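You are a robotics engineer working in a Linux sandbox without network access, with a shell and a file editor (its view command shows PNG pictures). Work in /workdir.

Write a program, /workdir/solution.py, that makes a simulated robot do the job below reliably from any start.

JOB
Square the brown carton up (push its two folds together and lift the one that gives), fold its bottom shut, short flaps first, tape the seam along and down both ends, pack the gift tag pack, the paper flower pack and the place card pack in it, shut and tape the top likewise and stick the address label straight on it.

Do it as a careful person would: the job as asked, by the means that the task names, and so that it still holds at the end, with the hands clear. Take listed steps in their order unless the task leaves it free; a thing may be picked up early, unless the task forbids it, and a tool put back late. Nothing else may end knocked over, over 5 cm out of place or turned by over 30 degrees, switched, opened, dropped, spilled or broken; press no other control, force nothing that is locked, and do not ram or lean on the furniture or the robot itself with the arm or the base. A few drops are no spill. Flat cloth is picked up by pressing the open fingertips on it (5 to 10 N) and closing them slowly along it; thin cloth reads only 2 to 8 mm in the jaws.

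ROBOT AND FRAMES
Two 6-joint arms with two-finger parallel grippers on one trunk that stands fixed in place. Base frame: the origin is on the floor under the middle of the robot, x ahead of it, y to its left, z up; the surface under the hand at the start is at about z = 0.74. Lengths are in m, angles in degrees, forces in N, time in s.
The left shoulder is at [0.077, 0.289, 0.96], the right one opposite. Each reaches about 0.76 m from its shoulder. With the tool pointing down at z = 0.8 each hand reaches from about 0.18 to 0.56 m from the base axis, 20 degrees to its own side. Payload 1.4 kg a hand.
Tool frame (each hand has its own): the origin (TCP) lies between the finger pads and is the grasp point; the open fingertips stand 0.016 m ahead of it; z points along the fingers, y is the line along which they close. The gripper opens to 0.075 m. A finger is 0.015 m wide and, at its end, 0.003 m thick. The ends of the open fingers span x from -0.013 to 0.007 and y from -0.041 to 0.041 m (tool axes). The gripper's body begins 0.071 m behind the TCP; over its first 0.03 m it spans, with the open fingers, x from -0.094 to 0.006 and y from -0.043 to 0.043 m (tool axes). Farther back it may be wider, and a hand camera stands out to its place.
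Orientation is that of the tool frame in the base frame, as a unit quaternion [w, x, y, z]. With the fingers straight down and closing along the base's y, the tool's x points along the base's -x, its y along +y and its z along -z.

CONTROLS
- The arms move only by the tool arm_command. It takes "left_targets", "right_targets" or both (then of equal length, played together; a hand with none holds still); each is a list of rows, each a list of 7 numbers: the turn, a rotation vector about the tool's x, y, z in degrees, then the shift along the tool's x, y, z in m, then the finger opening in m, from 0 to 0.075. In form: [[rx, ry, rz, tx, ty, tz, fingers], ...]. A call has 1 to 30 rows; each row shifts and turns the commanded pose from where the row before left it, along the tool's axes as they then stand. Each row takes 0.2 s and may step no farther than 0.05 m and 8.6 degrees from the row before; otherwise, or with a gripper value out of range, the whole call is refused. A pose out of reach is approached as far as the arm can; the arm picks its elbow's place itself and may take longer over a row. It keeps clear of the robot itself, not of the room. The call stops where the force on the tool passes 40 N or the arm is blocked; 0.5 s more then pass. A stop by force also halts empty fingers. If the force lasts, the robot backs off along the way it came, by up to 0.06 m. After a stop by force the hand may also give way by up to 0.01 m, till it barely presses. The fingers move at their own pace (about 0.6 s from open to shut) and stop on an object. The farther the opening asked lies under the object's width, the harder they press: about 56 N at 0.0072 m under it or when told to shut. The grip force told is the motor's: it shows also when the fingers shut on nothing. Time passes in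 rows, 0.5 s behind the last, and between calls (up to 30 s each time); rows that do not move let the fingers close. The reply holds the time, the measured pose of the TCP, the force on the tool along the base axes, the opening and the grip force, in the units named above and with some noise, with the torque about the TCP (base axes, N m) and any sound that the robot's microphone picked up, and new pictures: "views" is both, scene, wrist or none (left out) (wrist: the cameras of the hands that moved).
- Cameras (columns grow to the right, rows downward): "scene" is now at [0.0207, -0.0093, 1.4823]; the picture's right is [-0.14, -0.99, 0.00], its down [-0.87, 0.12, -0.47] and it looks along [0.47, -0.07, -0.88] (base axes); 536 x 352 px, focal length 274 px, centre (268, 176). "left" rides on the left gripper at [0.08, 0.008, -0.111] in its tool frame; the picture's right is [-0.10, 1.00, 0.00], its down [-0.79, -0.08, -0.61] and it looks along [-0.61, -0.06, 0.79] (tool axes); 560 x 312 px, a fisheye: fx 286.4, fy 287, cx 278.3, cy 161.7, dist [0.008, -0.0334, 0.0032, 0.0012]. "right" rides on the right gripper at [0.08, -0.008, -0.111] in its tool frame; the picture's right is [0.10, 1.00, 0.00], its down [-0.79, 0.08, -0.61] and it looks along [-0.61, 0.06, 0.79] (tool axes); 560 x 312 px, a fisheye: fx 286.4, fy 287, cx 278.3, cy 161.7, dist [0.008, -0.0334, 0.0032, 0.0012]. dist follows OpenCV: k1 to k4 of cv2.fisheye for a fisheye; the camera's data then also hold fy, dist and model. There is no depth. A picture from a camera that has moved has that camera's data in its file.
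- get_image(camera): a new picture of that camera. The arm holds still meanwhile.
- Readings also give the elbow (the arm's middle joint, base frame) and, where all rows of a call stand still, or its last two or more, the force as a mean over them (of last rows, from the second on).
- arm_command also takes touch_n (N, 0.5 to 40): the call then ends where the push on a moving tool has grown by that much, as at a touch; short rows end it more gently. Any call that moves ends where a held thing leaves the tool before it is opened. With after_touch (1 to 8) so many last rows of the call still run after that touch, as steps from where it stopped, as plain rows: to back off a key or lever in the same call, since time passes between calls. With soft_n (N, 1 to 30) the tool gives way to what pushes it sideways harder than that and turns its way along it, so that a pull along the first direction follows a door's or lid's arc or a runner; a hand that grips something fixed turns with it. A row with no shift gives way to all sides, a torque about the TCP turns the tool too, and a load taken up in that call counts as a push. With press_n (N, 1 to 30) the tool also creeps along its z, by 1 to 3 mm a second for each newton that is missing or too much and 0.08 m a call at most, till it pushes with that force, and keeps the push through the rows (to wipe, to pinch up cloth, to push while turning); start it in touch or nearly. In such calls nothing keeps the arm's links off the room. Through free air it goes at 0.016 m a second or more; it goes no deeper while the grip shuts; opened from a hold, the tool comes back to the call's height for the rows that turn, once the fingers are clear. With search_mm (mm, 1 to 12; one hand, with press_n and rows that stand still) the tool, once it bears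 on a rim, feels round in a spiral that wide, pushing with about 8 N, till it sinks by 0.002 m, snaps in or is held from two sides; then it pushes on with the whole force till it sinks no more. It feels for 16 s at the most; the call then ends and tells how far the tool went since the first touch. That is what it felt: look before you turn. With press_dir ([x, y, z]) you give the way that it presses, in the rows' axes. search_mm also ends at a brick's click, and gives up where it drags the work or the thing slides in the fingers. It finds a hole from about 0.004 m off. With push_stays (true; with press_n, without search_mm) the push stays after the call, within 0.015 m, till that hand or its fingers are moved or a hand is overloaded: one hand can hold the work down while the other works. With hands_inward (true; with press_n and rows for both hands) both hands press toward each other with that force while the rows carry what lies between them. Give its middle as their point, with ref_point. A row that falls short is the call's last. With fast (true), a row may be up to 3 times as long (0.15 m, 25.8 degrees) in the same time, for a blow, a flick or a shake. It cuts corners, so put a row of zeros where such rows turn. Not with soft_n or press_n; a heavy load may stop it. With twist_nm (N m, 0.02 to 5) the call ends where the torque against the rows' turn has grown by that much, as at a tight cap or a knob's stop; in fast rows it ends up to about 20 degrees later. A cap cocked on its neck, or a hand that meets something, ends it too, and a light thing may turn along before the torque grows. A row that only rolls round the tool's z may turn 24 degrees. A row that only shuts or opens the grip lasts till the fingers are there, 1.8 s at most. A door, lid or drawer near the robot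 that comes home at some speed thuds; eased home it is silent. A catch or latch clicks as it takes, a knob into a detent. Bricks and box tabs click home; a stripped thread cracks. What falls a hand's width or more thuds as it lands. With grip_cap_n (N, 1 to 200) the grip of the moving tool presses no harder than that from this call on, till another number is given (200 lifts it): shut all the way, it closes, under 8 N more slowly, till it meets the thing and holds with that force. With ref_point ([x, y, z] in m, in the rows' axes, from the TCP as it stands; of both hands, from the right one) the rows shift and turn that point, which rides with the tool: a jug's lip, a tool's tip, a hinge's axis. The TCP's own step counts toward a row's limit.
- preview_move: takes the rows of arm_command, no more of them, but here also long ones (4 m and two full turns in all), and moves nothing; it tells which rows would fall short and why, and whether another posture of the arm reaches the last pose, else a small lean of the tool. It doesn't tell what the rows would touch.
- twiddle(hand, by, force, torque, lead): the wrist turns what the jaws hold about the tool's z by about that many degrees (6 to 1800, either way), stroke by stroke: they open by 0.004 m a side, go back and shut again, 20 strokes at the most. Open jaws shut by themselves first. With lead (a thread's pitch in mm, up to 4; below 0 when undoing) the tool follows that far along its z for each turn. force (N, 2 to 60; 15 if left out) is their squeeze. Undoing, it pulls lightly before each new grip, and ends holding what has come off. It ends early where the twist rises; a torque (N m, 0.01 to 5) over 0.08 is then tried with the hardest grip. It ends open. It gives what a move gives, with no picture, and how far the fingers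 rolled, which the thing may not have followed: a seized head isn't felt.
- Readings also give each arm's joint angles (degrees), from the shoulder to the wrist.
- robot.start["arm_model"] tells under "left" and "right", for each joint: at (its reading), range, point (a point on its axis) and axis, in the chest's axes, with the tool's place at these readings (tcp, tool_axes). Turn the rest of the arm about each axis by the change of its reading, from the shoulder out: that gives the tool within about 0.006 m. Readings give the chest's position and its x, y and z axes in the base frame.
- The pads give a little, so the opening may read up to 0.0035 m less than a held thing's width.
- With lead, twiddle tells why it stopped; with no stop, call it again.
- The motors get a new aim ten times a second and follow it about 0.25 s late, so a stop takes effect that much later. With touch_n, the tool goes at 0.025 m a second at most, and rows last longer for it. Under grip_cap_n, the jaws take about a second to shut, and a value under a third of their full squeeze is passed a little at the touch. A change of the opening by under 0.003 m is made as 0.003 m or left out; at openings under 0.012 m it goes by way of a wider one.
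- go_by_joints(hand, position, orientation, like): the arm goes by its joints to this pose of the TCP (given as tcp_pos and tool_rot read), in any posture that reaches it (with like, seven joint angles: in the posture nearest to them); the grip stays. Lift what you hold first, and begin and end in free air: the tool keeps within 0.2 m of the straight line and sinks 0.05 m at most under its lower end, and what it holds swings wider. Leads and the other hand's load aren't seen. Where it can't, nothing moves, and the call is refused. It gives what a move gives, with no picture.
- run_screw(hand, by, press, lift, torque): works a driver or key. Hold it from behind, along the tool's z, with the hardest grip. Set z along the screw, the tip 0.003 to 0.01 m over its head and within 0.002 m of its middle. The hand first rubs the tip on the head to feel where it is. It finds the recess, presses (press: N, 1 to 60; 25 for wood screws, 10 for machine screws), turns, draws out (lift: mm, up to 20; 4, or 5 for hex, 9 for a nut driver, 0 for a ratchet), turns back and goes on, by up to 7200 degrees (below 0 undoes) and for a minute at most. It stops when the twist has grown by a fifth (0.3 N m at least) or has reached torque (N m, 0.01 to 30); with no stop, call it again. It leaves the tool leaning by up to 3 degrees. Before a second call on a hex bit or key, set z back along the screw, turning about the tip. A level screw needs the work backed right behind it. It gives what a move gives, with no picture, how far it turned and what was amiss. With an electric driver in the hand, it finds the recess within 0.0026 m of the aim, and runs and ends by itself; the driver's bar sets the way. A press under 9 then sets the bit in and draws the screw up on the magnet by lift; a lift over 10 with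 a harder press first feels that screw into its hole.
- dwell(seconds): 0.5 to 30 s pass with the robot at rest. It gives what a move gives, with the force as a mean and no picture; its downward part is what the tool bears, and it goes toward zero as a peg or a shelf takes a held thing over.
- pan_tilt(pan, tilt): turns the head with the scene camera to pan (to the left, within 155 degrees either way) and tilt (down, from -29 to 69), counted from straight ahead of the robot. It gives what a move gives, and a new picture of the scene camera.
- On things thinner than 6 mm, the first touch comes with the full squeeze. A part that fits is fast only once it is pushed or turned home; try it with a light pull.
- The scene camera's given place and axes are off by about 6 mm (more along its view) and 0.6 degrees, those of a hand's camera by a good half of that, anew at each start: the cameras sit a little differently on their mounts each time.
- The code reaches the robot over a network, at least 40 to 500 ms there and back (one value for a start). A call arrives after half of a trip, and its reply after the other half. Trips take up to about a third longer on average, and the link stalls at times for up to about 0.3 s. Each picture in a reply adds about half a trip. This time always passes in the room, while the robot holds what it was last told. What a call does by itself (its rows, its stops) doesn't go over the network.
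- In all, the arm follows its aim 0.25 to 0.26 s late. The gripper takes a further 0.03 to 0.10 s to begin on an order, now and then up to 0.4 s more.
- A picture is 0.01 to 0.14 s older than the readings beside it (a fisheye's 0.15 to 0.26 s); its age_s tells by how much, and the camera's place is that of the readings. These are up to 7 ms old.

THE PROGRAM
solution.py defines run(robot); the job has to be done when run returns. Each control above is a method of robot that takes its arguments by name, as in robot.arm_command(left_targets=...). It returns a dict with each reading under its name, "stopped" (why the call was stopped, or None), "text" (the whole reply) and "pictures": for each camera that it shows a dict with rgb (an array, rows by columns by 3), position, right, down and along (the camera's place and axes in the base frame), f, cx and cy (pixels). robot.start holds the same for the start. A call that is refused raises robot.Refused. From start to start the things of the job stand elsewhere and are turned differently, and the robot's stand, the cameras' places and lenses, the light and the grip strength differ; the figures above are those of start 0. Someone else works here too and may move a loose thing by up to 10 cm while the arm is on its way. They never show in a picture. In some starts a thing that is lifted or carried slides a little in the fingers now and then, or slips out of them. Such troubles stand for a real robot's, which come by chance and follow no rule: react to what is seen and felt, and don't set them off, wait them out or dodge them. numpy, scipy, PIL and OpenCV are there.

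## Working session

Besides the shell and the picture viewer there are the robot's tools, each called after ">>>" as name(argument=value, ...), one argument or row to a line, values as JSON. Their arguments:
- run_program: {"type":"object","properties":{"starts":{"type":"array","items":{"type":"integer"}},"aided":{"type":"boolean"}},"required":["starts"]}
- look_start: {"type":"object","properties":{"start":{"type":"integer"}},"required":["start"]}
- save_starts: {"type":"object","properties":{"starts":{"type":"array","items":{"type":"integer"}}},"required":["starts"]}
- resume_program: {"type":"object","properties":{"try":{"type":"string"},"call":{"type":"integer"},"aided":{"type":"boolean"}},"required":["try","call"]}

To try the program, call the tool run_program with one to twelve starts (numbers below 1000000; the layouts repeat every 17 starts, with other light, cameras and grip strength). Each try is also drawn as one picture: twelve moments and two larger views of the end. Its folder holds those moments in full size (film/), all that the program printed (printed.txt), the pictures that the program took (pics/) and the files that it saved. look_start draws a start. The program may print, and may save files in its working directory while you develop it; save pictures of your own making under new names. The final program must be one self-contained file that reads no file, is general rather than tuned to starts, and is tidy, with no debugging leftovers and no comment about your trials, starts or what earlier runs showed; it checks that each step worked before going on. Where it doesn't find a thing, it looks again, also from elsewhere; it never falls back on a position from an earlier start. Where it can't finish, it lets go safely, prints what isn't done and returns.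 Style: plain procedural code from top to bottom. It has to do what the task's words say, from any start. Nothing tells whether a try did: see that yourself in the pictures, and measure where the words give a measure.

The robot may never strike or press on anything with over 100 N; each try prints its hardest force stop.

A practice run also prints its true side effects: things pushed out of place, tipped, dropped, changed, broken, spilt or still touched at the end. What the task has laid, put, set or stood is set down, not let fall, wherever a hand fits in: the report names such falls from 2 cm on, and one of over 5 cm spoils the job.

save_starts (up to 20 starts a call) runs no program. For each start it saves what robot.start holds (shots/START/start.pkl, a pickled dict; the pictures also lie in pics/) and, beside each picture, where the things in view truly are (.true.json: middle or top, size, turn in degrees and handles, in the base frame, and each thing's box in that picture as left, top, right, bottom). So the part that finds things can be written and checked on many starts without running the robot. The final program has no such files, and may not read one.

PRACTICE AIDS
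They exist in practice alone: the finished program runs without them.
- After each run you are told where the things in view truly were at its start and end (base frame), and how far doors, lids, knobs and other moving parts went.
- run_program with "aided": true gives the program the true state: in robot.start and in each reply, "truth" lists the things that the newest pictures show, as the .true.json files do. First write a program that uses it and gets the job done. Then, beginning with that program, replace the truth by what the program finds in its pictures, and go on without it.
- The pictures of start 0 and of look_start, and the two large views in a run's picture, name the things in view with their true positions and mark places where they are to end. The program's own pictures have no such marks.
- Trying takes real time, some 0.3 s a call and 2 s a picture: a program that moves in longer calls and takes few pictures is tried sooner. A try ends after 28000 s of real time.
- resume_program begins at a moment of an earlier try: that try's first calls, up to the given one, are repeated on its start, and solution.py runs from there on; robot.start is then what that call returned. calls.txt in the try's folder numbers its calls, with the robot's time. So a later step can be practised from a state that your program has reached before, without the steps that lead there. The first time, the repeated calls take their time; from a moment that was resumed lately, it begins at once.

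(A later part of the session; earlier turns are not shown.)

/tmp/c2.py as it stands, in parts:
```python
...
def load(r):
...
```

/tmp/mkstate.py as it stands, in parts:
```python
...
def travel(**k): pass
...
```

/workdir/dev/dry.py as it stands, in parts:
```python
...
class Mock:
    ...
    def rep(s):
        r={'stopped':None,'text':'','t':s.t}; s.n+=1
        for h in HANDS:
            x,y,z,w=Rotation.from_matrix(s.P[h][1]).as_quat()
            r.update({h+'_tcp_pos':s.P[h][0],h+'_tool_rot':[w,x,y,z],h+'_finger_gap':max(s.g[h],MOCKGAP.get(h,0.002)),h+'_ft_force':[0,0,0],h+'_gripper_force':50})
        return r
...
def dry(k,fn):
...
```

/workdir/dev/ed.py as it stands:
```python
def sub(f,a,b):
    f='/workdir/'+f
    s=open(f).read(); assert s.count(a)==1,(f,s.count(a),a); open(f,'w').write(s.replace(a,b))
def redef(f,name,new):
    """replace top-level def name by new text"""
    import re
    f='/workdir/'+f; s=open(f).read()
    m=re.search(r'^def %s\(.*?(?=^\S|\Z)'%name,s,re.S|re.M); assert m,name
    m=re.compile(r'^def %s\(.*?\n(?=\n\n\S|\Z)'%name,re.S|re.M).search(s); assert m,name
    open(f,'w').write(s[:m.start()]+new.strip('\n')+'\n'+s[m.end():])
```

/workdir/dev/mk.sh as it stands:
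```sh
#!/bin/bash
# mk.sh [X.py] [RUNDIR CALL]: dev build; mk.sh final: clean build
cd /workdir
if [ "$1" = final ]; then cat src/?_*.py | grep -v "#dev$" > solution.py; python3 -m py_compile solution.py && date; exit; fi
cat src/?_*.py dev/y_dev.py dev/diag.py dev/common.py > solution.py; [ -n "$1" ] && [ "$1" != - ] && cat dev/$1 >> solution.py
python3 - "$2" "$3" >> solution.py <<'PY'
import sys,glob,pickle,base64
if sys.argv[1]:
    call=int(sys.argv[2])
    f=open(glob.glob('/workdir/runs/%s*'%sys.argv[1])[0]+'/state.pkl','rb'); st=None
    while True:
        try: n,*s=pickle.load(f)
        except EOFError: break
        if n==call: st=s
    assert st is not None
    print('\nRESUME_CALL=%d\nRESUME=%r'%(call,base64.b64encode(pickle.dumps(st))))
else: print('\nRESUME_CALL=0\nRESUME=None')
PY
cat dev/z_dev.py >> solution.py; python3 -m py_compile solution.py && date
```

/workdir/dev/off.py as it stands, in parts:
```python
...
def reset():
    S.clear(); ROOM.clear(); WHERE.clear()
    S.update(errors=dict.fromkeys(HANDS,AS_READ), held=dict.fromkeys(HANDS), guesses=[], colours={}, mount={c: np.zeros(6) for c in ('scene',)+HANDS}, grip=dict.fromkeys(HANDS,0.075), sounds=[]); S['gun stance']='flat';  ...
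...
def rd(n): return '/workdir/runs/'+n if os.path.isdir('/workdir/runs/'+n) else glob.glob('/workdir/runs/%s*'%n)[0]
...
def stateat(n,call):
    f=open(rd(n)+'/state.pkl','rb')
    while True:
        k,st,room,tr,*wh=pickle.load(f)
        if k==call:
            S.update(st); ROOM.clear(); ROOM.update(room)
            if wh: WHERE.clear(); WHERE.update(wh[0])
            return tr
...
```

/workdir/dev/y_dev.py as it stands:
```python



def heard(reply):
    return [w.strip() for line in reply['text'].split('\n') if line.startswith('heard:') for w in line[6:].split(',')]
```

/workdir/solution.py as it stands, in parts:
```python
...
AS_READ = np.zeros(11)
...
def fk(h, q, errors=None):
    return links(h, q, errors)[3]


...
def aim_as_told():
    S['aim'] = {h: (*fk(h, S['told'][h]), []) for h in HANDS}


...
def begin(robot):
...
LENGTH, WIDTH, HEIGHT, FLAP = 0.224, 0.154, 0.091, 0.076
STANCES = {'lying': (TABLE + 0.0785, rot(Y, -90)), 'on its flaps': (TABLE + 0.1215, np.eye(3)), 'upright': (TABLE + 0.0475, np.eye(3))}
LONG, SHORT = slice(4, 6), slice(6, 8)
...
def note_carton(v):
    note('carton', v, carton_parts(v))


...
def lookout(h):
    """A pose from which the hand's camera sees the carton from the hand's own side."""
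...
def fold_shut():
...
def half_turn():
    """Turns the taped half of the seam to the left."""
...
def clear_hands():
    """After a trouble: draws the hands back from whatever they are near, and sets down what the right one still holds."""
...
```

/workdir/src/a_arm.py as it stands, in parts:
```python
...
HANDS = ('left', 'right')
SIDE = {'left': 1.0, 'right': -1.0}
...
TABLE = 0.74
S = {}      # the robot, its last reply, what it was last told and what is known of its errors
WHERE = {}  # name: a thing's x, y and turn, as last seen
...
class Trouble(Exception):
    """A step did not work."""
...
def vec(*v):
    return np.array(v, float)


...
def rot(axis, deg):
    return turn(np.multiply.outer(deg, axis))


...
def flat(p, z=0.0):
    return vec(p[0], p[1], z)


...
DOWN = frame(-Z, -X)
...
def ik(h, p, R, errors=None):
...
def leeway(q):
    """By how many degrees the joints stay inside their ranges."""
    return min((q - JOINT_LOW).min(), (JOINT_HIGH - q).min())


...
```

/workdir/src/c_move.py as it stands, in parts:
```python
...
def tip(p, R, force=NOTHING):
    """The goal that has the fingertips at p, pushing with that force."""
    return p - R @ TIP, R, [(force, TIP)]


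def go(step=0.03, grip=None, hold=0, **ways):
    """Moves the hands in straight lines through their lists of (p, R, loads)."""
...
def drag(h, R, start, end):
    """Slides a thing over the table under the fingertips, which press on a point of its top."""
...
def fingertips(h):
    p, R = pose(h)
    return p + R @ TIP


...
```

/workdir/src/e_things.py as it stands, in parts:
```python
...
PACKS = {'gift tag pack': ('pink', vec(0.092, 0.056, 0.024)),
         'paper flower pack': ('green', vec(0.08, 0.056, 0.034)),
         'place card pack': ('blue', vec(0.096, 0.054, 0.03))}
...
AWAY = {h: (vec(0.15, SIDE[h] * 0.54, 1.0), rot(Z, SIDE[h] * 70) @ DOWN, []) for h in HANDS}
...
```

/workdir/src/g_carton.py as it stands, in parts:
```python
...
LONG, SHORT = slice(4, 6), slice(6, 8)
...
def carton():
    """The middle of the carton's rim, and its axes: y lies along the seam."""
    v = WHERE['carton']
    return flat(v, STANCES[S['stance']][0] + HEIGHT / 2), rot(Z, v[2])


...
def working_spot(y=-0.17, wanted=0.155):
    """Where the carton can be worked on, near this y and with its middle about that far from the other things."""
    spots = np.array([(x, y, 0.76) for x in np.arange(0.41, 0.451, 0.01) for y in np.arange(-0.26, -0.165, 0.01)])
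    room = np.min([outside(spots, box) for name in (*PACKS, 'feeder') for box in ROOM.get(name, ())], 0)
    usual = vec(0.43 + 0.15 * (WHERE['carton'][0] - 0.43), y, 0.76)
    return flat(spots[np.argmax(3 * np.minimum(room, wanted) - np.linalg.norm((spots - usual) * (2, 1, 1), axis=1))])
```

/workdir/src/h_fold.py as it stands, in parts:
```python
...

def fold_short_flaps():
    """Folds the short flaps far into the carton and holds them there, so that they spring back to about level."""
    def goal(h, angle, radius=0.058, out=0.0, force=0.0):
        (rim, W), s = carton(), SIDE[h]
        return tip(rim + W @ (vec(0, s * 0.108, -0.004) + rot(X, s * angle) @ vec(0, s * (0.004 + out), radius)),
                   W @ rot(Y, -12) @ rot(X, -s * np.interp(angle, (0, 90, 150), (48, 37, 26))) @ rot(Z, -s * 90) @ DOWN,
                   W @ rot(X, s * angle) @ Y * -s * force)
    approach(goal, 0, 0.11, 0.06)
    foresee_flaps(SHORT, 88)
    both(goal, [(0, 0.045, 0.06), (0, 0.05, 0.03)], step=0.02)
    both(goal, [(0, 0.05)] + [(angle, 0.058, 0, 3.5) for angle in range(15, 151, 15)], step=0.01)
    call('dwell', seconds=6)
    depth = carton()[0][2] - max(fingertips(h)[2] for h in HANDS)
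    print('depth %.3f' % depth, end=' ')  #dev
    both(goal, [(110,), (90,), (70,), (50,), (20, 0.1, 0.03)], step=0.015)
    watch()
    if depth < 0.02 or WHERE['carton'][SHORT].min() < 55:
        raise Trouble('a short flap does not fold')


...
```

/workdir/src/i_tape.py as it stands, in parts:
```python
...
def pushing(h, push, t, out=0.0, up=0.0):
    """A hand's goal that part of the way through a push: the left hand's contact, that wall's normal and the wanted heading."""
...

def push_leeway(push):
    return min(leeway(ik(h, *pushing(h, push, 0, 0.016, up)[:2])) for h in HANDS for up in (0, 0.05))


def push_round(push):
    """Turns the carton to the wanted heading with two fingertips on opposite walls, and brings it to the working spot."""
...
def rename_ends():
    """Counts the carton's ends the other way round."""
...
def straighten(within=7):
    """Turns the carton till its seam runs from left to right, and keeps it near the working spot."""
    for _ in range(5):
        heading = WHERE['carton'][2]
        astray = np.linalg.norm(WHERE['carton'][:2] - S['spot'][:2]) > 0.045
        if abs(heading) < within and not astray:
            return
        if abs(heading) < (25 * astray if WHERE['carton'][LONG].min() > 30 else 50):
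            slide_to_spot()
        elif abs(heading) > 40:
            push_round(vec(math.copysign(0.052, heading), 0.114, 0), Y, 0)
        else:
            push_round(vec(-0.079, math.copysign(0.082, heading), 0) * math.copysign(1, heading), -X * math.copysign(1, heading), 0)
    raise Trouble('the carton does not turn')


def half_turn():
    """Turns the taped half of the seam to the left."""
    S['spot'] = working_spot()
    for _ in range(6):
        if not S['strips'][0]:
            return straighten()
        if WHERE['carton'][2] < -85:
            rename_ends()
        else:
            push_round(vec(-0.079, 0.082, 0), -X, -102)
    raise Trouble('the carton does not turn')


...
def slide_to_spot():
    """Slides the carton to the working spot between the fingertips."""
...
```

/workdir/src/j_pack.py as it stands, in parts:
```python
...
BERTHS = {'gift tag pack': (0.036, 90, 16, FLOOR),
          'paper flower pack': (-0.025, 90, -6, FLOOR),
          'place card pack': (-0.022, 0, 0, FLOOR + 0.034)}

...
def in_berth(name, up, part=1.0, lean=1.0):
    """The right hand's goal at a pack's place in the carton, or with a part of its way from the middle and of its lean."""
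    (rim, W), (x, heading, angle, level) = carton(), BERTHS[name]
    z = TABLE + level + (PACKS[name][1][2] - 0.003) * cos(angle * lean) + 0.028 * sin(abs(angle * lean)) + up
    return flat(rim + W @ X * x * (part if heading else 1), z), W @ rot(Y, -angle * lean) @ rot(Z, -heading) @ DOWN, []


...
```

```bash
cd /workdir && cat > /tmp/e2.py <<'EOF'
exec(open('/workdir/dev/ed.py').read())
sub('src/i_tape.py','''def push_leeway(push):
    return min(leeway(ik(h, *pushing(h, push, 0, 0.016, up)[:2])) for h in HANDS for up in (0, 0.05))
''','''def can_push(push):
    return min(leeway(ik(h, *pushing(h, push, 0, 0.016, up)[:2])) for h in HANDS for up in (0, 0.05)) > -15
''')
sub('src/i_tape.py','''        if abs(heading) < (25 * astray if WHERE['carton'][LONG].min() > 30 else 50):
            slide_to_spot()
        elif abs(heading) > 40:
            push_round(vec(math.copysign(0.052, heading), 0.114, 0), Y, 0)
        else:
            push_round(vec(-0.079, math.copysign(0.082, heading), 0) * math.copysign(1, heading), -X * math.copysign(1, heading), 0)
''','''        way = math.copysign(1, heading)
        on_sides, on_ends = (vec(-0.079 * way, 0.082, 0), -X * way, 0), (vec(0.052 * way, 0.114, 0), Y, 0)
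        push = on_sides if abs(heading) <= 40 and can_push(on_sides) else on_ends
        if abs(heading) < (25 * astray if WHERE['carton'][LONG].min() > 30 else 50) or (heading > -30 and not can_push(push)):
            slide_to_spot()
        else:
            push_round(push)
''')
sub('src/i_tape.py','''    S['spot'] = working_spot()
    for _ in range(6):
        if not S['strips'][0]:
            return straighten()
        if WHERE['carton'][2] < -85:
            rename_ends()
        else:
            push_round(vec(-0.079, 0.082, 0), -X, -102)
''','''    S['spot'], push = working_spot(), (vec(-0.079, 0.082, 0), -X, -102)
    for _ in range(6):
        if not S['strips'][0]:
            return straighten()
        if WHERE['carton'][2] < -85:
            rename_ends()
        elif WHERE['carton'][2] > -30 and not can_push(push):
            slide_to_spot()
        else:
            push_round(push)
''')
sub('src/h_fold.py','''def fold_short_flaps():
    """Folds the short flaps far into the carton and holds them there, so that they spring back to about level."""
''','''def shift_top_pack(away):
    """Slides the uppermost pack a little along the seam, to the left (1) or to the right (-1)."""
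    rim, W = carton()
    name = list(PACKS)[-1]
    x, _, _, level = BERTHS[name]
    top = flat(rim + W @ X * x, TABLE + level + PACKS[name][1][2])
    above = tip(top + Z * 0.12, W @ rot(Y, -15) @ DOWN)
    travel(left=AWAY['left'])
    travel(grip=0.0, right=above)
    drag('right', W @ DOWN, top - W @ Y * away * 0.006, top + W @ Y * away * 0.006)
    go(right=[above], step=0.025)


def fold_short_flaps():
    """Folds the short flaps far into the carton and holds them there, so that they spring back to about level.

    Where a pack stops one of them, it is slid out of that flap's way."""
''')
sub('src/h_fold.py','''    depth = carton()[0][2] - max(fingertips(h)[2] for h in HANDS)
    print('depth %.3f' % depth, end=' ')  #dev
''','''    depths = np.array([carton()[0][2] - fingertips(h)[2] for h in HANDS])
    print('depths', depths.round(3), end=' ')  #dev
''')
sub('src/h_fold.py','''    if depth < 0.02 or WHERE['carton'][SHORT].min() < 55:
        raise Trouble('a short flap does not fold')
''','''    stopped = depths < 0.041
    if S['stance'] == 'upright' and stopped.sum() == 1 and S['attempt'] < 3:
        shift_top_pack(-SIDE[HANDS[stopped.argmax()]])
        raise Trouble('a pack was in the way of a short flap')
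    if depths.min() < 0.02 or WHERE['carton'][SHORT].min() < 55:
        raise Trouble('a short flap does not fold')
''')
EOF
python3 /tmp/e2.py; grep -n "^HANDS\|^SIDE\|^AWAY" src/*.py; cat > /tmp/t2.py <<'EOF'
exec(open('/workdir/dev/off.py').read())
import pickle,glob
for d in sorted(glob.glob('/workdir/runs/10[0-2]_start*'))[:40]:
    try: f=open(d+'/state.pkl','rb')
    except: continue
    out=[]
    while True:
        try: out.append(pickle.load(f))
        except EOFError: break
    seq=[]
    for s in out:
        if len(s)>4 and 'carton' in s[4]:
            v=s[4]['carton']
            if v[4:6].max()<35 and v[6:8].min()>40: seq.append((s[1]['stance'][:2],tuple(v[6:8].round())))
    print(d[-12:],sorted(set(seq)))
EOF
python3 /tmp/t2.py; ls runs/106_start216; grep -n "dwell" runs/106_start216/calls.txt | tail -4 | cut -c1-300
```

```text
src/a_arm.py:11:HANDS = ('left', 'right')
src/a_arm.py:12:SIDE = {'left': 1.0, 'right': -1.0}
src/e_things.py:31:AWAY = {h: (vec(0.15, SIDE[h] * 0.54, 1.0), rot(Z, SIDE[h] * 70) @ DOWN, []) for h in HANDS}
100_start102 [('on', (np.float64(88.0), np.float64(88.0))), ('up', (np.float64(88.0), np.float64(88.0)))]
100_start103 [('on', (np.float64(88.0), np.float64(88.0))), ('up', (np.float64(88.0), np.float64(88.0)))]
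100_start105 [('on', (np.float64(88.0), np.float64(88.0))), ('up', (np.float64(88.0), np.float64(88.0)))]
100_start106 [('on', (np.float64(88.0), np.float64(88.0))), ('up', (np.float64(88.0), np.float64(88.0)))]
100_start108 [('on', (np.float64(88.0), np.float64(88.0))), ('up', (np.float64(88.0), np.float64(88.0)))]
100_start110 [('on', (np.float64(88.0), np.float64(88.0))), ('up', (np.float64(88.0), np.float64(88.0)))]
100_start111 [('on', (np.float64(88.0), np.float64(88.0))), ('up', (np.float64(88.0), np.float64(88.0)))]
100_start112 [('on', (np.float64(88.0), np.float64(88.0))), ('up', (np.float64(88.0), np.float64(88.0)))]
100_start114 [('on', (np.float64(88.0), np.float64(88.0))), ('up', (np.float64(88.0), np.float64(88.0)))]
100_start115 [('on', (np.float64(88.0), np.float64(88.0)))]
100_start116 [('on', (np.float64(88.0), np.float64(88.0))), ('up', (np.float64(88.0), np.float64(88.0)))]
100_start117 [('on', (np.float64(88.0), np.float64(88.0))), ('up', (np.float64(88.0), np.float64(88.0)))]
101_start117 []
102_start120 [('on', (np.float64(88.0), np.float64(88.0))), ('up', (np.float64(88.0), np.float64(88.0)))]
102_start122 [('on', (np.float64(88.0), np.float64(88.0))), ('up', (np.float64(88.0), np.float64(88.0)))]
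102_start123 [('on', (np.float64(88.0), np.float64(88.0))), ('up', (np.float64(88.0), np.float64(88.0)))]
102_start125 [('on', (np.float64(88.0), np.float64(88.0))), ('up', (np.float64(88.0), np.float64(88.0)))]
102_start127 [('on', (np.float64(88.0), np.float64(88.0))), ('up', (np.float64(88.0), np.float64(88.0)))]
102_start128 [('on', (np.float64(88.0), np.float64(88.0))), ('up', (np.float64(88.0), np.float64(88.0)))]
102_start129 [('on', (np.float64(88.0), np.float64(88.0))), ('up', (np.float64(88.0), np.float64(88.0)))]
102_start131 [('on', (np.float64(88.0), np.float64(88.0)))]
102_start132 [('on', (np.float64(88.0), np.float64(88.0))), ('up', (np.float64(88.0), np.float64(88.0)))]
102_start134 [('on', (np.float64(88.0), np.float64(88.0))), ('up', (np.float64(88.0), np.float64(88.0)))]
102_start135 [('on', (np.float64(88.0), np.float64(88.0))), ('up', (np.float64(88.0), np.float64(88.0)))]
102_start149 [('on', (np.float64(88.0), np.float64(88.0))), ('up', (np.float64(88.0), np.float64(88.0)))]
calls.txt
film
film.png
pics
printed.txt
solution.py
326:326 733.4 s dwell
362:362 811.0 s dwell
398:398 893.9 s dwell
440:440 987.0 s dwell
```

```bash
cd /workdir && cat > /tmp/e3.py <<'EOF'
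exec(open('/workdir/dev/ed.py').read())
sub('src/j_pack.py','''    return flat(rim + W @ X * x * (part if heading else 1), z), W @ rot(Y, -angle * lean) @ rot(Z, -heading) @ DOWN, []''',
'''    return flat(rim + W @ vec(x * (part if heading else 1), 0.002, 0), z), W @ rot(Y, -angle * lean) @ rot(Z, -heading) @ DOWN, []''')
EOF
python3 /tmp/e3.py; cat > /tmp/t3.py <<'EOF'
exec(open('/workdir/dev/dry.py').read())
def states(n):
    f=open(rd(n)+'/state.pkl','rb'); out=[]
    while True:
        try: out.append(pickle.load(f))
        except EOFError: return out
def load(run,k,lay):
    global K
    K=lay; reset(); m=Mock(lay); begin(m); stateat(run,k); S['robot']=m
    m.P={h:fk(h,S['told'][h],AS_READ) for h in HANDS}; S['reply']=m.rep(); S['attempt']=0; S['guesses']=[]; aim_as_told()
    return m
def watch(*a,**k):
    if S['guesses']: S['stance'],v=S['guesses'][0]; note_carton(v); S['guesses']=[]
    travel(grip=0.075, **{h: lookout(h) for h in HANDS})
st=states('100_start114')
ks=[s[0] for s in st if s[1].get('stance')=='upright' and 'place card pack' not in s[4] and s[4]['carton'][6]<0]
print(ks)
m=load('100_start114',ks[-1],12); print(WHERE['carton'])
_ft=fingertips
fingertips=lambda h:_ft(h)+Z*0.025*(h=='right')
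try: fold_short_flaps()
except Trouble as e: print('T',e,m.t)
fingertips=_ft
clear_hands(); travel(**AWAY); watch(); fold_shut(); print('ok',m.t)
for key,v in STAT.items():
    if key[0] in ('shift_top_pack','drag'): print(key,v)
st=states('102_start129')
k=[s[0] for s in st if s[1].get('stance')=='on its flaps'][-3]
_pr,_sl=push_round,slide_to_spot
def push_round(p): print(' push',p[0],p[2],end=''); _pr(p)
def slide_to_spot(): print(' slide',end=''); _sl()
for xyh,strips in (((0.479,-0.262,39),[0,1]),((0.479,-0.262,-35),[0,1]),((0.479,-0.262,70),[0,1]),((0.43,-0.24,30),[0,1]),((0.479,-0.262,2),[1,0]),((0.43,-0.24,2),[1,0])):
    m=load('102_start129',k,10); v=WHERE['carton'].copy(); v[:3]=xyh; note_carton(v); S['strips']=strips; travel(**AWAY)
    print(xyh,end='')
    try: half_turn(); print(' ok',WHERE['carton'][:3])
    except Trouble as e: print(' T',e)
EOF
timeout 200 python3 /tmp/t3.py; dev/mk.sh final; awk 'length>140' solution.py; python3 -m pyflakes solution.py 2>/dev/null | head
```

```text
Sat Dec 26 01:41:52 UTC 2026Traceback (most recent call last):
  File "/tmp/t3.py", line 16, in <module>
    ks=[s[0] for s in st if s[1].get('stance')=='upright' and 'place card pack' not in s[4] and s[4]['carton'][6]<0]
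                                                                                                ~~~~^^^^^^^^^^
KeyError: 'carton'
```

```bash
cd /workdir && sed -i "s/and 'place card pack' not in s\[4\] and/and 'place card pack' not in s[4] and 'carton' in s[4] and/" /tmp/t3.py && timeout 200 python3 /tmp/t3.py
```

```text
[371, 372, 373, 374, 375, 376, 377, 378, 379, 380, 381, 382, 383]
[  0.4343  -0.2543  -0.7297  -0.8931 -12.4969 -12.2548 -23.5239 -25.1374]
depths [0.061 0.03 ] T a pack was in the way of a short flap 39.35000000000001
depths [0.061 0.055] height -0.013 ok 98.84999999999998
('shift_top_pack', 'left', 'lee') {12: (0, 'J4+')}
('shift_top_pack', 'left', 'room') {12: (122, 'plate38')}
('shift_top_pack', 'both', 'arms') {12: (154, '')}
('shift_top_pack', 'right', 'lee') {12: (0, 'J4+')}
('shift_top_pack', 'right', 'room') {12: (134, 'plate31')}
('drag', 'right', 'lee') {12: (0, 'J4+')}
('drag', 'right', 'room') {12: (127, 'plate31')}
('drag', 'both', 'arms') {12: (494, '')}
(0.479, -0.262, 39) push [0.052 0.114 0.   ] 0 ok [ 0.45 -0.24  0.  ]
(0.479, -0.262, -35) push [-0.052  0.114  0.   ] 0 ok [ 0.45 -0.24  0.  ]
(0.479, -0.262, 70) slide ok [ 0.45 -0.24  0.  ]
(0.43, -0.24, 30) push [-0.079  0.082  0.   ] 0 ok [ 0.43 -0.25  0.  ]
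(0.479, -0.262, 2) slide push [-0.079  0.082  0.   ] -102 push [0.052 0.114 0.   ] 0 ok [ 0.45 -0.24  0.  ]
(0.43, -0.24, 2) push [-0.079  0.082  0.   ] -102 push [0.052 0.114 0.   ] 0 ok [ 0.43 -0.25  0.  ]
```

```bash
cd /workdir && dev/mk.sh final && cp solution.py bak/final107.py && cp -r src bak/src107 && grep -c "#dev" solution.py; diff bak/final106.py solution.py | grep -c '^[<>]'
```

```text
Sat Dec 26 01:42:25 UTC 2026
0
75
```

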